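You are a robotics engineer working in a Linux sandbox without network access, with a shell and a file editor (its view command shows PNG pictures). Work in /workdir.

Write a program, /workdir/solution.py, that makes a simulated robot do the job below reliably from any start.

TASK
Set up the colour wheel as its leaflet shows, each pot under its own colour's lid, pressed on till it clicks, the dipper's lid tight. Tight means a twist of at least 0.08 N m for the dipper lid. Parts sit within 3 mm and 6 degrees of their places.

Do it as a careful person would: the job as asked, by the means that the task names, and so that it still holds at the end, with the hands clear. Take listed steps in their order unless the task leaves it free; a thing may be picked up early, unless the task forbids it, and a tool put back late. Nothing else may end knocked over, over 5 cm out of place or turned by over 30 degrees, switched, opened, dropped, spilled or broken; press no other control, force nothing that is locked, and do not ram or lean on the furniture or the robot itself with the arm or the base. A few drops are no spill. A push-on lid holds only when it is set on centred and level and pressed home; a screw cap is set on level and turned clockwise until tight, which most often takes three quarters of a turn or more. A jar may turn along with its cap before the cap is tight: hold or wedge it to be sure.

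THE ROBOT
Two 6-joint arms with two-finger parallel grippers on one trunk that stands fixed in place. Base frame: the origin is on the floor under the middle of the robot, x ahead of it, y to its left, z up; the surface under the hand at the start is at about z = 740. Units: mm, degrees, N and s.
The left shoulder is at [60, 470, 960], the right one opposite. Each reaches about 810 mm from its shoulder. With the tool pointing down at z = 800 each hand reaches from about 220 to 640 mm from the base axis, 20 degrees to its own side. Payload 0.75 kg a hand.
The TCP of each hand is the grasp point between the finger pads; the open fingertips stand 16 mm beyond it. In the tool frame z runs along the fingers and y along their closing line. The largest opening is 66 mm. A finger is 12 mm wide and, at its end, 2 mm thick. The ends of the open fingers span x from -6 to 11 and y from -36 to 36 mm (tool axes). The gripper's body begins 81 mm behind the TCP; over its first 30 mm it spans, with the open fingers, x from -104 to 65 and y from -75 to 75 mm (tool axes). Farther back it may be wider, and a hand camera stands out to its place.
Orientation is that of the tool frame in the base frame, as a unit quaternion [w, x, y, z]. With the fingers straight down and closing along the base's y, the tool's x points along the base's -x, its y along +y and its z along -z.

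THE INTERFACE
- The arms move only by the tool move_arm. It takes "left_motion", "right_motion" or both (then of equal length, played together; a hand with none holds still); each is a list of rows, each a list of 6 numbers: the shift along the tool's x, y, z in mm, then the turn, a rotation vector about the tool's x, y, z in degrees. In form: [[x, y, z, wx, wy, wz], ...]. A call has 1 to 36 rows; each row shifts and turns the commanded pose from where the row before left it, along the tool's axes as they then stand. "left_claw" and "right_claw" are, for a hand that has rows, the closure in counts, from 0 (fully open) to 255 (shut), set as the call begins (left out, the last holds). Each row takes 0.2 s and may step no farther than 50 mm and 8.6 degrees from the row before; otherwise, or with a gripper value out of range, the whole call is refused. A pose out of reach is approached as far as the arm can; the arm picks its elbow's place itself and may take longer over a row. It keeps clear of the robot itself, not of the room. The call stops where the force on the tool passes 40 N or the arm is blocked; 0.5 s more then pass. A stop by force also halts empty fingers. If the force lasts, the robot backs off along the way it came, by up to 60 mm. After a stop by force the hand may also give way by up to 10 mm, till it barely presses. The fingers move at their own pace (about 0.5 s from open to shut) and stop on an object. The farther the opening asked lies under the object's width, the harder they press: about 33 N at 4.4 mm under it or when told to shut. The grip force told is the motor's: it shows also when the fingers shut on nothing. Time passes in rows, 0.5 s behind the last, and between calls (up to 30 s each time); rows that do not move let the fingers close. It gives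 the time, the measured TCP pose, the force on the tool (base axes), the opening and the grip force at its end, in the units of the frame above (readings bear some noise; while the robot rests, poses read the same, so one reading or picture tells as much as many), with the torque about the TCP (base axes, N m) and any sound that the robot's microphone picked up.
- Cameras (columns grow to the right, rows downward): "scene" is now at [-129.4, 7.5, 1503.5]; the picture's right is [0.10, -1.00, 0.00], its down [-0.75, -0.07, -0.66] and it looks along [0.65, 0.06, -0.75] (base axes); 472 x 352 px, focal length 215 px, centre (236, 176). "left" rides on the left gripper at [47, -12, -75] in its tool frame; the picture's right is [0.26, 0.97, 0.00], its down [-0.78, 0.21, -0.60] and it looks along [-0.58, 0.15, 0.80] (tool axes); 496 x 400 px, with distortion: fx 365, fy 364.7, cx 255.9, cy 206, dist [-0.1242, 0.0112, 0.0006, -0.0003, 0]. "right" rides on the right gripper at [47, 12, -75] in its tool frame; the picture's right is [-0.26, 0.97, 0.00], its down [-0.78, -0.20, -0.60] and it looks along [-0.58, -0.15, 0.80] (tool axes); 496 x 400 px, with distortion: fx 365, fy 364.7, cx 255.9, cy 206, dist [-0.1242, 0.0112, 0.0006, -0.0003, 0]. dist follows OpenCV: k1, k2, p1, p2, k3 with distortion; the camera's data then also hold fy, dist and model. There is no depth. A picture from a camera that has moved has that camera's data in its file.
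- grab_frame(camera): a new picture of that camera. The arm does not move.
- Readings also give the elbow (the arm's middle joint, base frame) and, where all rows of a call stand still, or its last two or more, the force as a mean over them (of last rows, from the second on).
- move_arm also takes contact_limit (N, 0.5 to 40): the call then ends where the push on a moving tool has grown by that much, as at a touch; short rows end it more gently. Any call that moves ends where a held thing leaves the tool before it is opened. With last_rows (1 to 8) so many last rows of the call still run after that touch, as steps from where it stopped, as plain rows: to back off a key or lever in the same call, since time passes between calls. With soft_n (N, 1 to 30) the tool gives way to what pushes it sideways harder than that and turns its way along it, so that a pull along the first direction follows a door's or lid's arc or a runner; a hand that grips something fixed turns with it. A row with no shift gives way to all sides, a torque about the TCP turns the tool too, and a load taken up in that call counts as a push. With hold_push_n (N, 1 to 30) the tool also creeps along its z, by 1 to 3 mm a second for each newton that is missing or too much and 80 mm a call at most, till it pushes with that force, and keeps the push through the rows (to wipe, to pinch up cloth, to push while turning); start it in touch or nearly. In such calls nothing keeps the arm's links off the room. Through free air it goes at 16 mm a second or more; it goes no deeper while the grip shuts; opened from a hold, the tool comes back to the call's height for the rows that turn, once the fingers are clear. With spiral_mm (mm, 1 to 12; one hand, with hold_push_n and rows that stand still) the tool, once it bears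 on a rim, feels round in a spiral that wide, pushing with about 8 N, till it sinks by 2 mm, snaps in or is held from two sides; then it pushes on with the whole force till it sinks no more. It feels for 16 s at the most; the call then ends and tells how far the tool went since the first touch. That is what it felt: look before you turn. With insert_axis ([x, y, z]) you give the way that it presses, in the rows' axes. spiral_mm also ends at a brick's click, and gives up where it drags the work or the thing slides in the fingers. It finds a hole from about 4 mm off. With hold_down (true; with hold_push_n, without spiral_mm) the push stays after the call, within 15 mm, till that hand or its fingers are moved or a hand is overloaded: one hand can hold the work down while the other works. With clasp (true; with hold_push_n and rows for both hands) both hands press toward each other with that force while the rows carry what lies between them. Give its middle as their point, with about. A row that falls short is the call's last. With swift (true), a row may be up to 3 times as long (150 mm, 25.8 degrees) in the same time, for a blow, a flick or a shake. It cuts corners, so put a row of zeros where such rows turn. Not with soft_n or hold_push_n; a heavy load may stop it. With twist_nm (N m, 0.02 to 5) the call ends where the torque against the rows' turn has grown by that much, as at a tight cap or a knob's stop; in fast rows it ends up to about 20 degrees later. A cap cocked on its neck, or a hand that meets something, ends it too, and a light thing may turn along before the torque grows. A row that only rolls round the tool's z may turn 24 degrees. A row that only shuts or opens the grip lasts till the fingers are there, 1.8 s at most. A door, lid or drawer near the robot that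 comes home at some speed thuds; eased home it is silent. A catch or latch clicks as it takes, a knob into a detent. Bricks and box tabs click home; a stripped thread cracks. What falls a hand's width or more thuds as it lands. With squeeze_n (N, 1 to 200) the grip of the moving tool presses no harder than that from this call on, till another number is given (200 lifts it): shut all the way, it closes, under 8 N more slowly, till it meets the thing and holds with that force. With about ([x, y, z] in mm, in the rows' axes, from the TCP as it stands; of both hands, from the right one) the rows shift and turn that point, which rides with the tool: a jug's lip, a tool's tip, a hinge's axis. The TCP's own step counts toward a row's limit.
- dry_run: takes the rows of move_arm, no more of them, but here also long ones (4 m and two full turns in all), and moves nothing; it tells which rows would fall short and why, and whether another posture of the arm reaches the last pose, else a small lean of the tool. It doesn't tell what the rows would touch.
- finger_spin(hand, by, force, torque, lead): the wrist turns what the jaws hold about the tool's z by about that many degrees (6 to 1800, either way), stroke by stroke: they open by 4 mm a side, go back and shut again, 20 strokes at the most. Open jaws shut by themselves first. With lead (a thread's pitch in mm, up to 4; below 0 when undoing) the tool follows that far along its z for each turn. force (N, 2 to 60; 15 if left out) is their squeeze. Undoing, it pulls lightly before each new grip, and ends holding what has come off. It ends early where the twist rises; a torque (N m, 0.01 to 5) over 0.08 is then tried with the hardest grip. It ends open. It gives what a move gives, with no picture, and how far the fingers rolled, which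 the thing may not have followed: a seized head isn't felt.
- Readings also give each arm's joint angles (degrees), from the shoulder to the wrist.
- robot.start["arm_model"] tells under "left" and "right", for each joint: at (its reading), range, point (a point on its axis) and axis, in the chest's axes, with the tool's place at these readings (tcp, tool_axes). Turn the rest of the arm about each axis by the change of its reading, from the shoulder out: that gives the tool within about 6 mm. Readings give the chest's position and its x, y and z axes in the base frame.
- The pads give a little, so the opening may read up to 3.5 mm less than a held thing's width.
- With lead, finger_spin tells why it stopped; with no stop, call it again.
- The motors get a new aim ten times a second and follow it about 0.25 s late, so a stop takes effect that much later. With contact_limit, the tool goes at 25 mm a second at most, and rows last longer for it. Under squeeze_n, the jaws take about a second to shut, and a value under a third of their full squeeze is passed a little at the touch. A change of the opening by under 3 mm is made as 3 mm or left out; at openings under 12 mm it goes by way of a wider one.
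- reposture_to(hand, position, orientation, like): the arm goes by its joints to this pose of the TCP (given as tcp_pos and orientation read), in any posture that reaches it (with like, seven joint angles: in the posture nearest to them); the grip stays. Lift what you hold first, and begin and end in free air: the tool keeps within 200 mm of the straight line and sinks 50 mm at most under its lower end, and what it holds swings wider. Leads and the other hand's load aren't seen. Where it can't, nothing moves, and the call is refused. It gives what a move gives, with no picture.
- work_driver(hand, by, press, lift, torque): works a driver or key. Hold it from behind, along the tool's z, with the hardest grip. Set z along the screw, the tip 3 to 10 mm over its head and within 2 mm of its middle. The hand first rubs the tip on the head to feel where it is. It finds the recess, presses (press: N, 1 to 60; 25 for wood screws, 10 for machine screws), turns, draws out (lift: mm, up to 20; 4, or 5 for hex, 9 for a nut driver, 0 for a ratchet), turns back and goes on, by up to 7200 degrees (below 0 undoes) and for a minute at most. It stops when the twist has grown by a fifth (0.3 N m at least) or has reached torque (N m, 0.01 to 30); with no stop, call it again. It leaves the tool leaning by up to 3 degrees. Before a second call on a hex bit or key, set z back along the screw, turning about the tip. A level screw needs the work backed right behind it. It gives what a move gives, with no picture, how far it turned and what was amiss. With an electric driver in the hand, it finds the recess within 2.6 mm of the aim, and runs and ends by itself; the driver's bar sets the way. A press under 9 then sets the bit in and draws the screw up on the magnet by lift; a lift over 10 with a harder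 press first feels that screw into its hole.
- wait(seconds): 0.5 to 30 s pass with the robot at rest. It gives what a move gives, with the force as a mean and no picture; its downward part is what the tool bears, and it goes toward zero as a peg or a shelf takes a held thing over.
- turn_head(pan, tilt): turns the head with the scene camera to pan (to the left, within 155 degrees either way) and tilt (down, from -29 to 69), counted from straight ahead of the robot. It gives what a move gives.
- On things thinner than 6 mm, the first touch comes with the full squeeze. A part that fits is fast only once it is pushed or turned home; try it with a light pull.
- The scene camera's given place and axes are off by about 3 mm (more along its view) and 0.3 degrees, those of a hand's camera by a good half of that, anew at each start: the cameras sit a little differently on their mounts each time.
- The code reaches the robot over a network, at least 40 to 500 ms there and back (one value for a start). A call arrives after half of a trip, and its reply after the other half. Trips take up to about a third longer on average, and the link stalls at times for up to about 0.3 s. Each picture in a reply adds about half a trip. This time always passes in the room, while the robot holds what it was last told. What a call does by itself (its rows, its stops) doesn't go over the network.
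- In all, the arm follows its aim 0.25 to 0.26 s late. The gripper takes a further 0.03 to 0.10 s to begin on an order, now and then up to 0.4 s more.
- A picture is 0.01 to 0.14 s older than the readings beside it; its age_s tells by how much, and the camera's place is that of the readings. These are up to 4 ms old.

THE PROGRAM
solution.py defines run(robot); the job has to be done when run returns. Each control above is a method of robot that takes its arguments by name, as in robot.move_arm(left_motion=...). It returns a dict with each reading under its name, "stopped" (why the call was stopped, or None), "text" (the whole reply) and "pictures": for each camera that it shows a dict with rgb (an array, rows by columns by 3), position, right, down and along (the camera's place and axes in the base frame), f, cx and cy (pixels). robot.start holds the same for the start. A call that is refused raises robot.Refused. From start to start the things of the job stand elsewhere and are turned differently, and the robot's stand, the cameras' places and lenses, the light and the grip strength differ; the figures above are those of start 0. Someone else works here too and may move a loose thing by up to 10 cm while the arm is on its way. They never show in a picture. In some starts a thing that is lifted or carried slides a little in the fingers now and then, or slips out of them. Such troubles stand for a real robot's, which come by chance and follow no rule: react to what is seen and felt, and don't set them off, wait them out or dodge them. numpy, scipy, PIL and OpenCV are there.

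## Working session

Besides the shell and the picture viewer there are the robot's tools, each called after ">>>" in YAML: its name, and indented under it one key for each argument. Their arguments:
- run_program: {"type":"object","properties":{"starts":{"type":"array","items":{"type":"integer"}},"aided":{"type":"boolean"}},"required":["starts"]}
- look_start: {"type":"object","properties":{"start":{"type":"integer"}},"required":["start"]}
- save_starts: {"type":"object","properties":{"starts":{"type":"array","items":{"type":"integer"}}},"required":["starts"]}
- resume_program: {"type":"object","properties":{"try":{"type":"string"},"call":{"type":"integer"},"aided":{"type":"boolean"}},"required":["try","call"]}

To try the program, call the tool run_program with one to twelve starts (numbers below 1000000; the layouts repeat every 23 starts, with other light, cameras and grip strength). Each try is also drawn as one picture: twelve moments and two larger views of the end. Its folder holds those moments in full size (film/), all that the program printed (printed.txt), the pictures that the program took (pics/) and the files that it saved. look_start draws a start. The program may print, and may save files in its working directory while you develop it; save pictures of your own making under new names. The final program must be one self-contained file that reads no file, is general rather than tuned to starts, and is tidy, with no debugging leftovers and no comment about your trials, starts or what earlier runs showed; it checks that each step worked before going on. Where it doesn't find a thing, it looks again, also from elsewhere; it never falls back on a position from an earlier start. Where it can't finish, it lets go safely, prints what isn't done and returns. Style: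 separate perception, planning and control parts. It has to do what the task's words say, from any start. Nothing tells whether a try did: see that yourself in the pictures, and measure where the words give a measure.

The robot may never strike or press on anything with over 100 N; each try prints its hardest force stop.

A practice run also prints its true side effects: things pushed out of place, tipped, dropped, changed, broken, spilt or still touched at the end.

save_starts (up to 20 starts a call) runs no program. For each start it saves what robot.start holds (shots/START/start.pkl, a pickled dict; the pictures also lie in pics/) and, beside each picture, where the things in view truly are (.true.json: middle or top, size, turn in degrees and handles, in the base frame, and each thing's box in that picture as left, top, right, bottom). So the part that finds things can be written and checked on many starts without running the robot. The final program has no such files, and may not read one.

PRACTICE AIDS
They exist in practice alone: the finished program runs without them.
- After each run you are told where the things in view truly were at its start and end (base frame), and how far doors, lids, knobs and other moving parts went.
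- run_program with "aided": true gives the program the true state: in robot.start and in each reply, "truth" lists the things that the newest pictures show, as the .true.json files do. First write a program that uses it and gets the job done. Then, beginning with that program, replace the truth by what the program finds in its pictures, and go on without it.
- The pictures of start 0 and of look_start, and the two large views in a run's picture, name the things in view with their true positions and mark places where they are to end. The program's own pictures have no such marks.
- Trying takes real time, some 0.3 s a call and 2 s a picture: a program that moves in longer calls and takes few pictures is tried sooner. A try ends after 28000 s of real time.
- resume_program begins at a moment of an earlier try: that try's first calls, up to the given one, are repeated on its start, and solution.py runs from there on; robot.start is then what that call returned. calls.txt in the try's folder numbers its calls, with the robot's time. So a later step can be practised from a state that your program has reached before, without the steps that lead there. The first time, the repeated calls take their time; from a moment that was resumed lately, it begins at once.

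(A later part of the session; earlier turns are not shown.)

```bash
cd /workdir; cat src/c_parts.py
```

```text
# ======================================================================================
# Perception: the parts
# ======================================================================================

HUES = np.array([53.0, 22.0, 1.0, 329.0, 270.0, 229.0, 183.0, 104.0])
SWINGS = rad([5, -5, 10, -10, 16, -16, 23, -23, 31, -31])

Sighting = namedtuple("Sighting", "part eye pose quality")


def facing(view, pose):
    """The camera as seen from a part: its direction across the part's axis, and the sine of its
    height above the part's top."""
    toward = unit(apply(inverse(pose), view.eye))
    return unit(toward * [1, 1, 0]), toward[2]


def pot_outline(view, pose):
    """The paint's edge in the top, which blur draws in from afar; for a pot that lies or is seen
    from low down, also the edges round its side."""
    near, rise = facing(view, pose)
    outline, lying = Outline(), tilt_of(pose) > rad(45)
    if rise > (0.3 if lying else 0.15):
        outline.add_circle(0.0, POT.face - 0.0025 * max(0.0, np.linalg.norm(pose[:3, 3] - view.eye) - 140), 48, WHITER)
    if lying or rise <= 0.15:
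        side = np.cross(UP, near)
        angles = rad(np.linspace(-60, 60, 16))[:, None]
        arc = near * np.cos(angles) + side * np.sin(angles)
        outline.add(NECK_RADIUS * arc - NECK_HEIGHT * UP, np.cross(UP, arc), UP, WHITER)
        if rise < 0.6:
            outline.add(PAINT_RADIUS * arc - PAINT_DEPTH * UP, np.cross(UP, arc), -UP, WHITER)
            for out in (side, -side):
                outline.add(PAINT_RADIUS * out + near - np.linspace(9, 29, 14)[:, None] * UP, UP, out, WHITER)
    return outline


def lid_outline(view, pose):
    return Outline().add_circle(0.0, LID.face, 48, WHITER)


def lying_dipper_outline(view, pose):
    """The rim, the sides of the body, and the edges of those flats of the foot that face the camera."""
    near, rise = facing(view, pose)
    outline = Outline().add_circle(0.0, RIM_RADII[1], 40, ANY, lambda outward: (outward @ near > 0) | (rise > 0.1))
    for out in (np.cross(UP, near), np.cross(near, UP)):
        outline.add(DIPPER.width / 2 * out + 2 * near - np.linspace(9, 32, 8)[:, None] * UP, UP, out, ANY)
    for normal in direction(np.arange(6) * np.pi / 3):
        along, foot = np.cross(UP, normal), HEX_APOTHEM * normal - DIPPER.height * UP
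        if normal @ unit(apply(inverse(pose), view.eye) - foot) > 0.1:
            for height in HEX_HEIGHTS:
                outline.add(foot + height * UP + np.linspace(-11, 11, 8)[:, None] * along, along, UP, ANY)
            for end in HEX_APOTHEM * np.tan(np.pi / 6) * np.array([along, -along]):
                outline.add(foot + end + np.linspace(4, 13, 4)[:, None] * UP, UP, end, ANY)
    return outline


def dipper_outline(view, pose):
    """The edges of the rim and, from close by, of the shoulder under it."""
    if lies(pose):
        return lying_dipper_outline(view, pose)
    near, _ = facing(view, pose)
    close = np.linalg.norm(pose[:3, 3] - view.eye) < 110
    return (Outline().add_circle(0.0, RIM_RADII[0], 60, ANY)
            .add_circle(0.0, RIM_RADII[1], 60, ANY, lambda outward: (outward @ near < 0.0) | close)
            .add_circle(-SHOULDER_DEPTH * UP, DIPPER.width / 2, 60, ANY, lambda outward: (outward @ near > 0.4) & close))


def cap_outline(view, pose):
    near, _ = facing(view, pose)
    return (Outline().add_circle(0.0, CAP.radius, 60, BRIGHTER, lambda outward: outward @ near < 0.1)
            .add_circle((0.5 - CAP.height) * UP, CAP.radius, 60, BRIGHTER, lambda outward: outward @ near > 0.3))


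OUTLINES = {POT: pot_outline, LID: lid_outline, DIPPER: dipper_outline, CAP: cap_outline}


def fit_part(view, kind, guess, reach, doubt=None):
    """Fits a part that is within `reach` mm of a guessed pose; without a doubt, a resting one."""
    scale = view.focal[0] / np.linalg.norm(guess[:3, 3] - view.eye)
    spans = [round(reach * scale / 1.7 ** k) for k in range(6) if reach * scale / 1.7 ** k > 3] + [3, 2]
    slack = scale * (1.0 if kind.height > kind.radius and tilt_of(guess) > rad(45) else 0.35)
    doubt = resting_doubt(guess) if doubt is None else doubt
    return fit_outline([view], guess, OUTLINES[kind], spans, doubt, slack=max(1.0, slack))


def resting_doubt(pose):
    """How far from a guess a part may be that lies, leans or stands."""
    if lies(pose):
        return doubt_of(5, 0.5, 0.5, 15)
    return doubt_of(5, 3, 6, 0.01) if tilt_of(pose) > rad(4) else doubt_of(5, 0.5, 0.3, 0.01)


def ways_to_rest(view, table, kind, pixel):
    """The poses in which a part's top could show round a pixel: upright or, for a lid, leaning
    down from an edge."""
    ways = []
    for level in (WHEEL_Z, MAT_Z, TABLE_Z):
        top = view.on_level(pixel, level + kind.height)
        if table.floor(top, 4.0) >= level >= table.floor(top, kind.radius - 10):
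            ways.append(frame(np.eye(3), top))
    points, outward = ring(kind.radius + 4, 24)
    levels = table.floor(view.on_level(pixel, MAT_Z + kind.height / 2) + points)
    if kind.height < kind.radius and np.ptp(levels) > 0:
        downhill = unit((levels.mean() - levels) @ outward)
        ways.append(stance(view.on_level(pixel, levels.min() + kind.height + kind.radius / 2.3), UP + 0.6 * downhill))
    return ways


def colours_at(view, pose, points):
    """The picture's colours at those points of a part that are in view."""
    points = apply(pose, points)
    return view.sample(view.project(points))[view.shows(points)]


def hsv_of(colour):
    return cv2.cvtColor(np.float32([[colour]]), cv2.COLOR_RGB2HSV)[0, 0]


def colour_index(hue):
    return np.abs(wrap(np.asarray(hue)[..., None] - HUES, 360)).argmin(-1)


def paint_and_white(view, kind, pose):
    """Colours seen on a pot's or lid's paint, and on its white rim."""
    near, rise = facing(view, pose)
    if rise > 0.5 or kind is LID:
        return colours_at(view, pose, ring(8.0, 16)[0]), colours_at(view, pose, ring(1.09 * kind.face, 24)[0])
    arc = np.array([turn_z(angle) @ near for angle in rad(np.arange(-40, 41, 10))])
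    return (colours_at(view, pose, PAINT_RADIUS * arc - 18 * UP), colours_at(view, pose, NECK_RADIUS * arc - 3 * UP))


def colour_of(view, kind, pose):
    """The colour of a pot or lid in that pose; None unless paint lies beside white there."""
    paint, white = paint_and_white(view, kind, pose)
    if min(len(paint), len(white)) < 4:
        return None
    paint, white = np.median(paint, 0), white[white.min(1).argsort()[-len(white) // 3]]
    (hue, saturation, _), tinge = hsv_of(paint), hsv_of(white)[1]
    if saturation > 0.14 and tinge < min(0.3, 0.6 * saturation) and white.min() > max(120, paint.min() + 30):
        return COLOURS[colour_index(hue)]
    return None


def kind_by_rim(view, pose, face):
    """Whether a coloured top of that radius has a lid's broad white rim or a pot's narrow one."""
    paint, *rim = (colours_at(view, pose, ring(share * face, 32)[0]).min(1) for share in (0.7, 1.06, 1.12, 1.18))
    white = np.percentile(np.concatenate(rim), 90)
    return POT if white - np.percentile(rim[-1], 35) > 0.26 * (white - np.median(paint)) else LID


def patches(view, masks, areas, level):
    """Middles, in pixels, of the compact patches in some masks whose area in mm² is in a range."""
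    found = []
    for mask in masks:
        _, _, stats, middles = cv2.connectedComponentsWithStats((mask & (view.open > 0)).astype(np.uint8), connectivity=4)
        compact = (stats[:, 4] > 80) & (stats[:, 4] > 0.45 * stats[:, 2] * stats[:, 3])
        for size, middle in zip(stats[1:, 4][compact[1:]], middles[1:][compact[1:]]):
            sight = view.on_level(middle, level) - view.eye
            area = size * (sight @ view.pose[:3, 2] / view.focal[0]) ** 2
            if areas[0] < area < areas[1] and all(np.linalg.norm(middle - other) > 4 for other in found):
                found.append(middle)
    return found


def standing_at(view, table, pixel, height):
    """The point on a pixel's line of sight that is that high above what lies under it."""
    for level in (WHEEL_Z, MAT_Z, TABLE_Z):
        point = view.on_level(pixel, level + height)
        if table.floor(point) >= level:
            return point


def sight_standing(view, table, pixel):
    """Sightings of a pot or lid whose top shows round a pixel."""
    found = []
    for kind in (POT, LID):
        for guess in ways_to_rest(view, table, kind, pixel):
            fit = fit_part(view, kind, guess, 4.0)
            colour = colour_of(view, kind, fit.pose) if fit.in_view > 42 and fit.share > 0.65 else None
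            if colour and kind_by_rim(view, fit.pose, kind.face) is kind:
                found.append(Sighting(Part(kind, colour), view.eye, fit.pose, fit.share))
    return found


def sight_lying(view, table, pixel):
    """Sightings of a lying pot whose side shows round a pixel."""
    middle = standing_at(view, table, pixel, POT.radius)
    axes = direction(rad(np.arange(0, 360, 5)))
    around = view.sample(view.project(middle + 8 * UP + np.arange(12.0, 22.0)[:, None, None] * axes))
    whiteness = (2 * around.min(2) - around.max(2)).max(0)
    axis = axes[gaussian_filter1d(whiteness, 4, mode="wrap").argmax()]
    fit = fit_part(view, POT, stance(middle + 22 * axis, axis), 5.0)
    colour = colour_of(view, POT, fit.pose) if fit.matched > 36 and fit.share > 0.65 else None
    return [Sighting(Part(POT, colour), view.eye, fit.pose, 0.6 * fit.share)] if colour else []


def sight_painted(view, table):
    """The pots and lids in a view."""
    hue, saturation, value = cv2.split(cv2.cvtColor(cv2.GaussianBlur(view.image, (0, 0), 0.7), cv2.COLOR_RGB2HSV))
    index = np.where(value > 40, colour_index(np.arange(361))[hue.astype(int)], -1)
    masks = [(index == k) & (saturation > least) for least in (0.62, 0.48, 0.34, 0.22, 0.13) for k in range(len(HUES))]
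    found = []
    for pixel in patches(view, masks, (200, 1300), WHEEL_Z):
        if table.holds(view.on_level(pixel, WHEEL_Z)):
            found += sight_standing(view, table, pixel) or sight_lying(view, table, pixel)
    return found


def sight_cap(view, table):
    """Sightings of the black lid."""
    value = cv2.GaussianBlur(view.image, (0, 0), 1.0).max(2)
    found = []
    for pixel in patches(view, [value < most for most in (60, 80, 100, 120)], (1100, 3000), MAT_Z):
        middle = standing_at(view, table, pixel, CAP.height / 2)
        if table.holds(middle):
            fit = fit_part(view, CAP, frame(np.eye(3), middle + CAP.height / 2 * UP), 6.0, doubt_of(5, 1, 5, 0.01))
            if fit.matched > 28 and fit.share > 0.6:
                found.append(Sighting(THE_CAP, view.eye, fit.pose, fit.matched / 56))
    return found


def search_rim(view, centre, reach):
    """The likeliest place for the dipper's rim near a centre and on its level: a round edge about
    a bright, colourless inside.  Gives its score, about 0.7 at best, and the place."""
    plan = Overhead(view, centre, reach + 32, 0.6)
    radius = np.linalg.norm(plan.offsets(30), axis=2)
    brighter = plan.contrast(np.log(plan.colours.min(2) + 10), radius < 17, abs(radius - 25) < 4, 0.7)
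    tinge = plan.mean(1 - plan.colours.min(2) / (plan.colours.max(2) + 1), radius < 10)[0]
    likely = np.clip(0.8 + 4 * brighter, 0, 1) * np.clip(2.8 - 10 * tinge, 0, 1)
    return plan.peak(plan.roundness(18.2, 20.6) * np.maximum(likely, 0.8 * (reach < 20)), reach)


def sight_dipper(view, table):
    score, middle = search_rim(view, view.on_level(view.centre, MAT_Z + DIPPER.height), 140)
    if score < 0.42 or not table.holds(middle):
        return []
    guess = frame(np.eye(3), standing_at(view, table, view.project(middle), DIPPER.height))
    return [Sighting(THE_DIPPER, view.eye, fit_part(view, DIPPER, guess, 1.0).pose, score)]


def search_lying_dipper(view, table, centre):
    """The likeliest poses of a dipper that lies near a centre: edges run along its outline there."""
    edges = edge_field(view.image, view.open)
    edges = cv2.GaussianBlur(np.dstack([edges.real, edges.imag]), (0, 0), 1.5)
    found, offsets = [], square_grid(20, 2.0).reshape(-1, 3)
    for middle in centre + square_grid(120, 40.0).reshape(-1, 3):
        middle[2] = table.floor(middle) + HEX_APOTHEM
        shifts = view.project(middle + offsets) - view.project(middle)
        for axis in direction(rad(np.arange(0, 360, 10))):
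            pose = stance(middle + DIPPER.height / 2 * axis, axis)
            outline = lying_dipper_outline(view, pose)
            pixels, ahead = (view.project(apply(pose, outline.points + step * outline.along)) for step in (0.0, 0.1))
            across = (unit(ahead - pixels) @ [1, -1j]) ** 2
            scores = ((view.sample(pixels + shifts[:, None], edges) @ [1, -1j]) * across).real.mean(1)
            found.append((scores.max(), shifted(pose, offsets[scores.argmax()])))
    return [pose for _, pose in sorted(found, key=lambda one: -one[0])[:8]]


def sight_parts(view, table):
    """Sightings of the parts that aren't seated yet."""
    view = view.without([apply(table.wheel @ seat, part_shape(part.kind)) for part, seat in table.seated.items()])
    found = sight_painted(view, table)
    found += [] if THE_CAP in table.seated else sight_cap(view, table)
    found += [] if THE_DIPPER in table.seated else sight_dipper(view, table)
    return [sighting for sighting in found if sighting.part not in table.seated]


def mistaken(sighting, poses):
    """Whether a sighting shows the top of another part, of the same colour, whose pose is known."""
    sight = unit(sighting.pose[:3, 3] - sighting.eye)
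    return any(part != sighting.part and part.colour == sighting.part.colour
               and np.linalg.norm(np.cross(sight, pose[:3, 3] - sighting.eye)) < 10 for part, pose in poses.items())


def agree(sightings):
    """The pose of each part on which most sightings agree."""
    def support(one):
        return one.quality / 2 + sum(other.quality for other in sightings if other.part == one.part
                                     and np.linalg.norm(other.pose[:3, 3] - one.pose[:3, 3]) < 8
                                     and angle_between(other.pose[:3, 2], one.pose[:3, 2]) < rad(15))

    poses = {}
    for sighting in sorted(sightings, key=support, reverse=True):
        if sighting.part not in poses and not mistaken(sighting, poses):
            poses[sighting.part] = sighting.pose
    return poses


def bears_colour(view, part, pose):
    """Whether a part's own colour shows where it would in that pose, as it is or in the light on its rim."""
    if not part.colour:
        return True
    paint, white = paint_and_white(view, part.kind, pose)
    hues = [hsv_of(paint.mean(0) / light)[0] for light in (1.0, white.max(0, initial=1.0))] if len(paint) else []
    return any(abs(wrap(hue - HUES[COLOURS.index(part.colour)], 360)) < 35 for hue in hues)


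def best_fit(view, part, guesses, doubt):
    """The pose of a part that is close to the first guess or else to another; None if it isn't."""
    fits = []
    for guess in guesses:
        fits.append(fit_part(view, part.kind, guess, 2.0 if part.kind is DIPPER else 4.0, doubt))
        if fits[0].share > 0.8 or fits[-1].share > 0.9:
            break
    fit = max(fits, key=lambda fit: fit.matched * (1.08 if fit is fits[0] else 1.0))
    if angle_between(fit.pose[:3, 2], guesses[0][:3, 2]) > rad(4):
        fit = fit_part(view, part.kind, fit.pose, 1.0, doubt)
    return fit.pose if fit.matched >= 18 and fit.share > 0.55 and bears_colour(view, part, fit.pose) else None


def recognise(view, part, guess, doubt=None):
    """The pose of a part that is expected within about 8 mm of a guess; None if it isn't there."""
    if part.kind is DIPPER and not lies(guess):
        score, middle = search_rim(view, guess[:3, 3], 8)
        return fit_part(view, DIPPER, frame(guess[:3, :3], middle), 1.0, doubt).pose if score > 0.25 else None
    return best_fit(view, part, [guess, *(shifted(guess, offset) for offset in ring(6.0, 6)[0])], doubt)


def recognise_held(view, part, tool, guess):
    """The pose of a part between the fingers.  They centre it, but it may have slid along them or
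    swung about the line between the pads.  None if it isn't seen."""
    pinch = apply(tool, TIP - [0.0, 0.0, part.kind.inset + 2])
    forward = np.cross(tool[:3, 1], UP)
    guesses = [shifted(guess, ahead * forward - slide * UP) for ahead in (0.0, 3.0, -3.0) for slide in (0.0, 3.0, 6.0, 9.0)]
    guesses += [frame(turn(swing * tool[:3, 1]), pinch) @ shifted(guess, -pinch) for swing in SWINGS]
    doubt = np.kron(np.eye(2), guess[:3, :3] @ turn_z(heading(guess[:3, :3].T @ tool[:3, 1])))
    return best_fit(view, part, guesses, doubt * np.r_[1.0, 3.0, 3.0, rad([1.0 if part.kind is DIPPER else 2.0, 0.8, 0.01])])


def triangulate(views, part, guess):
    """The pose of a part whose height and tilt aren't known, from a guess made in the first of
    several views; None if they agree on none."""
    def fit_from(start, spans):
        return fit_outline(views, start, OUTLINES[part.kind], spans, doubt_of(4, 4, 10, 0.01), slack=1.0)

    sight = guess[:3, 3] - views[0].eye
    offsets = [*(rise * sight / sight[2] for rise in range(-16, 37, 4)), *ring(6.0, 6)[0], *ring(11.0, 10)[0]]
    fits = [fit_from(shifted(guess, offset), (9, 6, 4, 3, 2)) for offset in offsets]
    fit = fit_from(max(fits, key=lambda fit: fit.matched).pose, (4, 3, 2))
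    shows = sum(bears_colour(view, part, fit.pose) for view in views)
    return fit.pose if fit.matched > 50 and fit.share > 0.55 and shows > 1 else None


def fit_lying_dipper(views, guesses):
    """The pose of a lying dipper on which several close views agree; None if there is none near the guesses."""
    fit = max((fit_outline(views, guess, lying_dipper_outline, (9, 6, 4, 3, 2), doubt_of(5, 1, 1.5, 15), slack=1.2)
               for guess in guesses), key=lambda fit: fit.matched)
    return fit.pose if fit.matched > 80 and fit.share > 0.47 else None


def orient_dipper(sights):
    """The heading of a flat of the dipper's foot, from (view, pose)s of the standing dipper."""
    spins = rad(np.arange(0, 60, 0.5))
    normals = direction(spins[:, None] + np.arange(6) * np.pi / 3)[:, :, None]
    edges = HEX_APOTHEM * normals + np.linspace(-12, 12, 12)[:, None] * np.cross(UP, normals)
    scores = np.zeros(len(spins))
    for view, pose in sights:
        near = normals @ unit((view.eye - pose[:3, 3]) * [1, 1, 0]) > 0.1
        for height in HEX_HEIGHTS:
            points = pose[:3, 3] + edges + (height - DIPPER.height) * UP
            inside, outside = (view.sample(view.project(points + step * normals).reshape(len(spins), -1, 2)).mean(2)
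                               for step in (-0.7, 0.7))
            drop = np.tanh(5 * np.log((inside + 10) / (outside + 10))).reshape(points.shape[:3])
            scores += (drop * near * view.shows(points.reshape(len(spins), -1, 3)).reshape(drop.shape)).sum((1, 2))
    return spins[gaussian_filter1d(scores, 3, mode="wrap").argmax()]
```

```bash
cd /workdir; cat src/d_plan.py
```

```text
# ======================================================================================
# Planning: what stands where, and where the hand fits
# ======================================================================================

SAFE_Z = 824.0
STANDOFF = 50.0
HOVER = 43.0


@lru_cache(maxsize=None)
def hand_shape(opening):
    """Points over the hand in the tool frame, and the margin that each should keep."""
    z = np.array([16.5, 12, 6, 0, -8, -16, -26, -36, -48, -60, -70, -81.0])
    rear, front, thick = -1.7 + 0.36 * (z - 16.5), 8.2 - 0.2 * (z - 16.5), 2.4 - 0.43 * (z - 16.5)
    corners = [(rear, 0 * z), (front, 0 * z), (rear, thick), ((rear + front) / 2, thick), (front, thick)]
    fingers = [np.c_[x, side * (opening / 2 + out), z] for x, out in corners for side in (-1, 1)]
    x, y = (a.ravel() for a in np.meshgrid(np.linspace(-104, 65, 12), np.linspace(-75, 75, 11)))
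    rim = (np.abs(y) == 75) | (x == -104) | (x == 65)
    body = [np.c_[x, y, np.full(len(x), -81.0)], np.c_[x, y, np.full(len(x), -111.0)][rim]]
    camera = [[x, y, -69.0] for x in (52.0, 66.0) for y in (-22.0, -8.0, 8.0, 22.0)]
    wrist = [ring(45.0, 8, z)[0] for z in (-160.0, -220.0)]
    points = np.vstack(fingers + body + [camera] + wrist)
    return points, 0.03 * (TIP[2] - points[:, 2])


def part_shape(kind):
    """Points on the edges of a part, in its own frame."""
    return np.vstack([ring(kind.radius, 16, z)[0] for z in (0.0, -kind.height)])


def seat_of(part):
    """Pose of a part that sits in its place, in the wheel's frame; lids are just laid on."""
    if part.colour:
        height = POT.height + (LID_LAID if part.kind is LID else 0.0)
        return frame(np.eye(3), WELL_RING * well_direction(part.colour) + (height - WELL_DEPTH) * UP)
    height = DIPPER.height + (CAP_LAID if part.kind is CAP else 0.0)
    return frame(turn_z(np.pi / 6), (height - WELL_DEPTH) * UP)


def sits(pose, seat):
    """Whether a part in that pose sits well in a seat."""
    off = pose[:3, 3] - seat[:3, 3]
    return np.hypot(*off[:2]) < 2.8 and abs(off[2]) < 2.8 and tilt_of(pose) < rad(5)


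def base_of(part):
    """The part that a lid closes; None for other parts."""
    return {LID: Part(POT, part.colour), CAP: THE_DIPPER}.get(part.kind)


class Table:
    """The mat, the wheel, the loose parts and the parts that sit in the wheel."""

    def __init__(self, mat, wheel):
        self.mat, self.wheel = mat, wheel
        self.loose = {}
        self.seated = {}

    def poses(self):
        return {**self.loose, **{part: self.wheel @ seat for part, seat in self.seated.items()}}

    def seat(self, part):
        """Where a part is to be laid; a lid goes where the part that it closes really sits."""
        seat = seat_of(part)
        if base_of(part) in self.seated:
            seat[:2, 3] = self.seated[base_of(part)][:2, 3]
        return self.wheel @ seat

    def is_bare_base(self, lid, pose):
        """Whether what was taken for a lid in that pose is only the top of the part that it is to close."""
        if base_of(lid) not in self.seated:
            return False
        off = apply(inverse(self.wheel @ self.seated[base_of(lid)]), pose[:3, 3])
        return np.hypot(*off[:2]) < 6 and off[2] < 1.5

    def empty_wells(self):
        return [colour for colour in COLOURS if Part(POT, colour) not in self.seated]

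    def on_mat(self, points):
        """Points in the mat's frame."""
        return apply(inverse(self.mat), points)

    def off_mat(self, points):
        """How far outside the mat's edge the points lie; negative over it."""
        return (np.abs(self.on_mat(points)[..., :2]) - MAT_HALF).max(-1)

    def off_wheel(self, points):
        return np.linalg.norm(points[..., :2] - self.wheel[:2, 3], axis=-1) - WHEEL_RADIUS

    def holds(self, points):
        """Whether the points lie over the part of the table that can be worked on."""
        local = self.on_mat(points)
        return (points[..., 0] > STAND_FRONT) & (local[..., 0] < MAT_HALF[0] + 10) & (np.abs(local[..., 1]) < 560)

    def floor(self, points, margin=0.0):
        """Height of what lies under the points, or within a margin of them."""
        return np.where(self.off_wheel(points) < margin, WHEEL_Z,
                        np.where(self.off_mat(points) < margin, MAT_Z, TABLE_Z))

    def room(self, points, margins=0.0, without=()):
        """Least distance from the points to a part, the robot's stand or the leaflet, which leans
        back behind the mat; negative if they dig into what lies under them."""
        if (points[:, 2] + 2 - 2 * margins < self.floor(points)).any():
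            return -1.0
        leaflet = MAT_HALF[0] + 15 + 0.3 * (points[:, 2] - TABLE_Z) - self.on_mat(points)[:, 0]
        stand = np.maximum(points[:, 0] - STAND_FRONT, points[:, 2] - STAND_TOP) - 2 * margins
        room = (np.minimum(leaflet, stand) - margins).min()
        middle = points.mean(0)
        for part, pose in self.poses().items():
            if part not in without and np.linalg.norm(pose[:2, 3] - middle[:2]) < 220:
                local = (points - pose[:3, 3]) @ pose[:3, :3]
                aside = np.hypot(local[:, 0], local[:, 1]) - part.kind.radius
                beyond = np.maximum(local[:, 2], -part.kind.height - local[:, 2])
                room = min(room, (np.hypot(np.maximum(aside, 0), np.maximum(beyond, 0)) - margins).min())
        return room

    def free_spots(self, part):
        """Poses in which a part could stand with room round it, those between the arms first."""
        others = np.array([pose[:2, 3] for other, pose in self.poses().items() if other != part] or [[0, 0]])
        spots = []
        for x in -MAT_HALF[0] + np.array([-100.0, -50.0, 45.0, 100.0, 160.0]):
            for y in np.arange(-360.0, 361.0, 40.0):
                spot = apply(self.mat, [x, y, 0.0])
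                spot[2] = self.floor(spot) + part.kind.height
                room = min(np.linalg.norm(others - spot[:2], axis=1).min() - 20, self.off_wheel(spot))
                if room > part.kind.radius + 20:
                    spots.append(frame(np.eye(3), spot))
        return sorted(spots, key=lambda spot: abs(spot[1, 3]) + 2 * abs(spot[0, 3] - 330))


def lift_needed(arm, tool):
    """How far the tool has to rise till the hand and its load clear every part."""
    points = np.vstack([hand_shape(FULL_OPENING)[0], *arm.load_shape()])
    return max(0.0, SAFE_Z - apply(tool, points)[:, 2].min())


def crossing(arm, goal):
    """Poses that lead from above the tool to above the goal, clear of all parts.  The tool goes
    straight; its attitude follows the joints, which keeps the wrist from stretching out."""
    def raised(tool):
        return shifted(tool, lift_needed(arm, tool) * UP)

    start, goal = raised(arm.pose), raised(goal)
    first, last = arm.chain.solve(start), arm.chain.solve(goal)
    way = goal[:3, 3] - start[:3, 3]
    count = int(max(np.linalg.norm(way) / 150, np.abs(last - first)[3:].max() / 0.5)) + 1
    return [raised(frame(arm.chain.pose(first + share * (last - first))[:3, :3], start[:3, 3] + share * way))
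            for share in np.linspace(0, 1, count + 1)]


def parking(arm):
    return frame(attitude(0.0, 0.0), arm.chain.shoulder + [230.0, 0.0, -10.0])


def survey_spots(table, sweep):
    """Points to look at, row by row; each of three sweeps covers the gaps of those before it."""
    xs, ys = (((-225, -75, 75), range(340, -341, -170)), ((-225, -75, 75), range(-425, 426, 170)),
              ((-290, -150, 0), range(480, -481, -120)))[sweep]
    return [apply(table.mat, [x, y, 8.0]) for row, y in enumerate(ys) for x in xs[::-1 if row % 2 else 1]]


def viewpoint(arm, table, target, distance, yaw=0.0, pitch=0.0, roll=0.0, high=0.15):
    """A tool pose, clear of everything, from which the hand's camera sees the target `high` of
    its focal length above the picture's middle.  None if the arm has no such pose."""
    spot = apply(arm.mount, distance * unit(np.array([0.0, -high, 1.0])))
    points, margins = hand_shape(FULL_OPENING)
    for extra in rad(np.arange(0, 75, 3)):
        rotation = attitude(heading(target - arm.chain.shoulder) + yaw, pitch + extra) @ turn_z(roll)
        tool = frame(rotation, target - rotation @ spot)
        tool = shifted(tool, lift_needed(arm, tool) * UP)
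        if arm.reaches(tool, rad(22)) and table.room(apply(tool, points), margins) > 10:
            return tool
    return None


# ======================================================================================
# Planning: grasps and ways to the wheel
# ======================================================================================

SPINS = rad(np.arange(0, 360, 10))
# How far the fingers lean in a grasp and, at the end of the reach, how far short of a part's middle they pinch.
LEANS = rad([-46, -38, -25, -12, 0, 8, 16, 22, 27, 31, 35, 40, 45, 50, 55, 55, 55, 57])
SHORTFALLS = np.r_[np.zeros(len(LEANS) - 3), 4.0, 8.0, 10.0]
SEATING_LEANS = np.flatnonzero((LEANS > rad(-15)) & (LEANS < rad(42)))
SEATING_COSTS = (np.maximum(0.0, LEANS[:, None] - rad(22)) / rad(6)) ** 2
RESTING_COST = 4.0
MOST_DROP = 6.0
STROKE = rad(90)
WELL_SLACK = WELL_RADIUS - 6.0

Move = namedtuple("Move", "cost arm grasp goal")
NO_MOVE = Move(np.inf, None, None, None)
Drag = namedtuple("Drag", "cost arm tool shift blockers")


def grasp_on(kind, spin, lean, shortfall=0.0):
    """Pose of the tool in a part's frame."""
    rotation, pinch = attitude(spin, lean), -kind.depth * UP - shortfall * direction(spin)
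    return frame(rotation, pinch - rotation @ (TIP + [4 * np.sin(lean), 0.0, -kind.inset]))


def strain(arm, tool):
    """How awkward a pose is for the arm's joints; inf if it is out of reach."""
    if not arm.reaches(tool):
        return np.inf
    _, lean, bend, twist, wrist, roll = np.degrees(arm.chain.solve(tool))
    pitch = np.degrees(np.arccos(min(1.0, -tool[2, 2])))
    return ((max(0.0, lean - 76) / 2) ** 2 + (max(0.0, 45 - bend) / 16) ** 2 + (max(0.0, 30 - wrist) / 10) ** 2
            + (max(0.0, pitch - 15) / 18) ** 2 + (twist / 60) ** 2 + (roll / 120) ** 2)


def room_round(table, part, tool):
    """The room that the open hand has round a part, in this pose and on its way in."""
    points, margins = hand_shape(part.kind.opening)
    points = np.vstack([apply(backed(tool, distance), points) for distance in (0.0, 15.0)])
    return table.room(points, np.r_[margins, margins], (part, base_of(part)))


def effort(arm, table, part, tool):
    """How awkward it is to have the open hand round a part in this pose; inf if it can't be."""
    cost = strain(arm, tool)
    if not np.isfinite(cost) or not arm.reaches(backed(tool, STANDOFF)):
        return np.inf
    room = room_round(table, part, tool)
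    return cost + (max(0.0, 8 - room) / 2.5) ** 2 if room > 1.0 else np.inf


def efforts(arm, table, part, pose, leans):
    """The effort of the better grasps on a part that stands so, by lean and spin.  Near the table
    the jaws have to close level, so a part that leans or lies there leaves only two spins."""
    costs = np.full((len(LEANS), len(SPINS)), np.inf)
    level = tilt_of(pose) > rad(15 if table.off_wheel(pose[:3, 3]) > 0 else 60)
    spins = range(0, len(SPINS), len(SPINS) // 2 if level else 1)
    for i in leans:
        tools = {j: pose @ grasp_on(part.kind, SPINS[j], LEANS[i], SHORTFALLS[i]) for j in spins}
        for least, j in sorted((strain(arm, tool), j) for j, tool in tools.items()):
            if least < costs[i].min() + (3.0 if part.kind is DIPPER else 0.0):
                costs[i, j] = effort(arm, table, part, tools[j])
    return costs + SHORTFALLS[:, None] / 2


def best_move(arm, part, taking, giving, goal):
    """Pairs the efforts of taking a part and of giving it up.  A round part may be given up at
    any spin; the dipper's foot fits only every sixth of a turn."""
    period = len(SPINS) // 6 if part.kind is DIPPER else 1
    giving = giving.reshape(len(LEANS), -1, period).min(1)
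    costs = taking + np.tile(giving, len(SPINS) // period) + (np.minimum(LEANS, 0)[:, None] / 0.6) ** 2
    i, j = np.unravel_index(costs.argmin(), costs.shape)
    return Move(costs[i, j], arm, grasp_on(part.kind, SPINS[j], LEANS[i], SHORTFALLS[i]), goal)


def usable(costs):
    return np.flatnonzero(np.isfinite(costs).any(1))


def cheapest(moves):
    return min([NO_MOVE, *moves], key=lambda move: move.cost)


def plan_move(arms, table, part, direct=True):
    """The next move of a loose part: to its seat (goal None) or, where no hand can well take it
    there, to a spot from which one can.  Its cost is that of the whole way; inf if there is none."""
    seat = shifted(table.seat(part), (0.0 if base_of(part) else MOST_DROP) * UP)
    taking = {arm: efforts(arm, table, part, table.loose[part], range(len(LEANS))) for arm in arms}
    seating = {arm: efforts(arm, table, part, seat, SEATING_LEANS) + SEATING_COSTS for arm in arms}
    best = cheapest(best_move(arm, part, taking[arm], seating[arm], None) for arm in arms if direct)
    least = RESTING_COST + min(c.min() for c in taking.values()) + min(c.min() for c in seating.values())
    for count, spot in enumerate(table.free_spots(part) if np.isfinite(least) else ()):
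        if best.cost < least + 1.0 + count / 4:
            break
        resting = {arm: efforts(arm, table, part, spot, np.union1d(usable(taking[arm]), usable(seating[arm])))
                   for arm in arms}
        first = cheapest(best_move(arm, part, taking[arm], resting[arm], spot) for arm in arms)
        second = cheapest(best_move(arm, part, resting[arm], seating[arm], None) for arm in arms)
        best = cheapest([best, first._replace(cost=first.cost + second.cost + RESTING_COST)])
    if lies(table.loose[part]) and min(c.min() for c in taking.values()) > 8.0:
        shift = plan_lying_move(arms, table, part)
        return shift if np.isfinite(shift.cost) else best
    return best


def plan_lying_move(arms, table, part):
    """A move that lays a lying part down again where a hand can slant onto its top to stand it up."""
    def slanting(pose):
        return min(efforts(arm, table, part, pose, [1]).min() for arm in arms)

    goals = [stance(spot[:3, 3] + (part.kind.radius - part.kind.height) * UP, -direction(yaw))
             for spot in table.free_spots(part) for yaw in rad([-60, -30, 0, 30, 60])]
    goals = sorted(((slanting(goal), k, goal) for k, goal in enumerate(goals)))[:12]
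    grasps = [grasp_on(part.kind, spin, rad(lean)) for spin in (0.0, np.pi) for lean in (-90, -75, -60, 75, 90, 105)]
    return cheapest(Move(later + effort(arm, table, part, table.loose[part] @ grasp)
                         + effort(arm, table, part, goal @ grasp), arm, grasp, goal)
                    for later, _, goal in goals for arm in arms for grasp in grasps)


def shut_in(arms, table, part):
    """Whether a part that can be taken now will be hard to take once those before it are seated."""
    def ease(state):
        return min(efforts(arm, state, part, table.loose[part], range(len(LEANS))).min() for arm in arms)

    later = Table(table.mat, table.wheel)
    later.seated = {other: seat_of(other) for other in STEPS[:STEPS.index(part)]}
    later.loose = {other: pose for other, pose in table.loose.items() if other not in later.seated}
    return table.off_wheel(table.loose[part][:3, 3]) < 150 and ease(later) > ease(table) + 3.0


def blocker_of(arms, table, part):
    """A loose neighbour that keeps the hands from a part and can itself be moved; None if none."""
    def distance(other):
        return np.linalg.norm(table.loose[other][:3, 3] - table.loose[part][:3, 3])

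    for other in sorted(table.loose, key=distance)[1:4]:
        cleared = copy.copy(table)
        cleared.loose = {key: pose for key, pose in table.loose.items() if key != other}
        if plan_move(arms, cleared, part).arm and plan_move(arms, table, other, direct=False).arm:
            return other
    return None


def plan_release(arm, table, goal, drops, most_turn=np.pi):
    """The tool's pose for letting go of the arm's load at one of `drops` above a goal, turned no
    farther than `most_turn` from how it is now; None if there is none."""
    part = arm.load
    spins = SPINS[::len(SPINS) // (2 if lies(goal) else 6 if part.kind is DIPPER else len(SPINS))]
    options = [(drop / 3, shifted(goal, drop * UP) @ frame(turn_z(spin), 0.0) @ inverse(arm.held))
               for drop in drops for spin in spins]
    costs = [extra + effort(arm, table, part, tool) if np.linalg.norm(step_between(arm.pose, tool)[3:]) <= most_turn
             else np.inf for extra, tool in options]
    return options[int(np.argmin(costs))][1] if np.isfinite(min(costs)) else None


def plan_riddance(arm, table):
    """The tool's pose in which its load, turned as it is, just touches a free spot; None if there is none."""
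    lowest = apply(frame(arm.pose[:3, :3], 0.0), np.vstack([hand_shape(FULL_OPENING)[0], *arm.load_shape()]))[:, 2].min()
    tools = [frame(arm.pose[:3, :3], np.r_[spot[:2, 3], table.floor(spot[:3, 3]) + 2 - lowest])
             for spot in table.free_spots(arm.load)]
    return next(filter(arm.reaches, tools), None)


def seats_in_reach(arms, wheel, most_lean):
    """Whether every well has a hand that can bring a pot over it with fingers that lean no farther."""
    def reached(top):
        return any(arm.reaches(shifted(grasp_on(POT, heading(top - arm.chain.shoulder), lean), top))
                   for arm in arms for lean in (0.0, most_lean / 2, most_lean))

    return all(reached((wheel @ seat_of(Part(POT, colour)))[:3, 3] + MOST_DROP * UP) for colour in COLOURS)


def plan_drag(arms, table):
    """The shortest drag, by shut fingers in an empty well, that brings all wells within reach.
    It goes along the well's own direction, which leaves the wheel's turn as it is.  None if there is none."""
    points, margins = hand_shape(0.0)
    drags = []
    for colour in table.empty_wells():
        way = table.wheel[:3, :3] @ well_direction(colour)
        length = next((length for length in range(15, 121, 5)
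                       if seats_in_reach(arms, shifted(table.wheel, length * way), rad(33))), None)
        if length is None or table.off_mat(table.wheel[:3, 3] + length * way) > -WHEEL_RADIUS:
            continue
        path = table.wheel[:2, 3] + np.linspace(0, length, 9)[:, None] * way[:2]
        blockers = [part for part, pose in table.loose.items()
                    if np.linalg.norm(path - pose[:2, 3], axis=1).min() < WHEEL_RADIUS + part.kind.radius + 8]
        well = table.wheel[:3, 3] + WELL_RING * way - 7 * UP
        for arm in arms:
            for lean in rad([0, 8, 16, 24]):
                rotation = attitude(heading(well - arm.chain.shoulder), lean)
                tool = frame(rotation, well - rotation @ TIP)
                if table.room(apply(shifted(tool, 8 * UP), points), margins) > 4:
                    cost = strain(arm, tool) + length / 3 + 6 * len(blockers)
                    drags.append(Drag(cost, arm, tool, (length + WELL_SLACK) * way, blockers))
    return min((drag for drag in drags if np.isfinite(drag.cost)), key=lambda drag: drag.cost, default=None)


def hovering(tool):
    """A pose above a place of release, from which the camera sees past the load onto its seat."""
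    return shifted(tool, HOVER * UP - tool[:3, :3] @ [17.0, 0.0, 40.0] * [1, 1, 0])


def plan_strokes(arms, table, cap):
    """The arm, and the tool's poses along a clockwise stroke, for screwing a cap that stands so."""
    strokes = []
    for arm in arms:
        spins = heading(cap[:3, 3] - arm.chain.shoulder) + np.linspace(STROKE / 2, -STROKE / 2, 19)
        for lean in LEANS[LEANS > 0]:
            tools = [frame(np.eye(3), cap[:3, 3]) @ grasp_on(CAP, spin, lean) for spin in spins]
            strokes.append((max(effort(arm, table, THE_CAP, tool) for tool in tools[::6]), arm, tools))
    cost, arm, tools = min(strokes, key=lambda stroke: stroke[0])
    return (arm, tools) if np.isfinite(cost) else (None, None)
```

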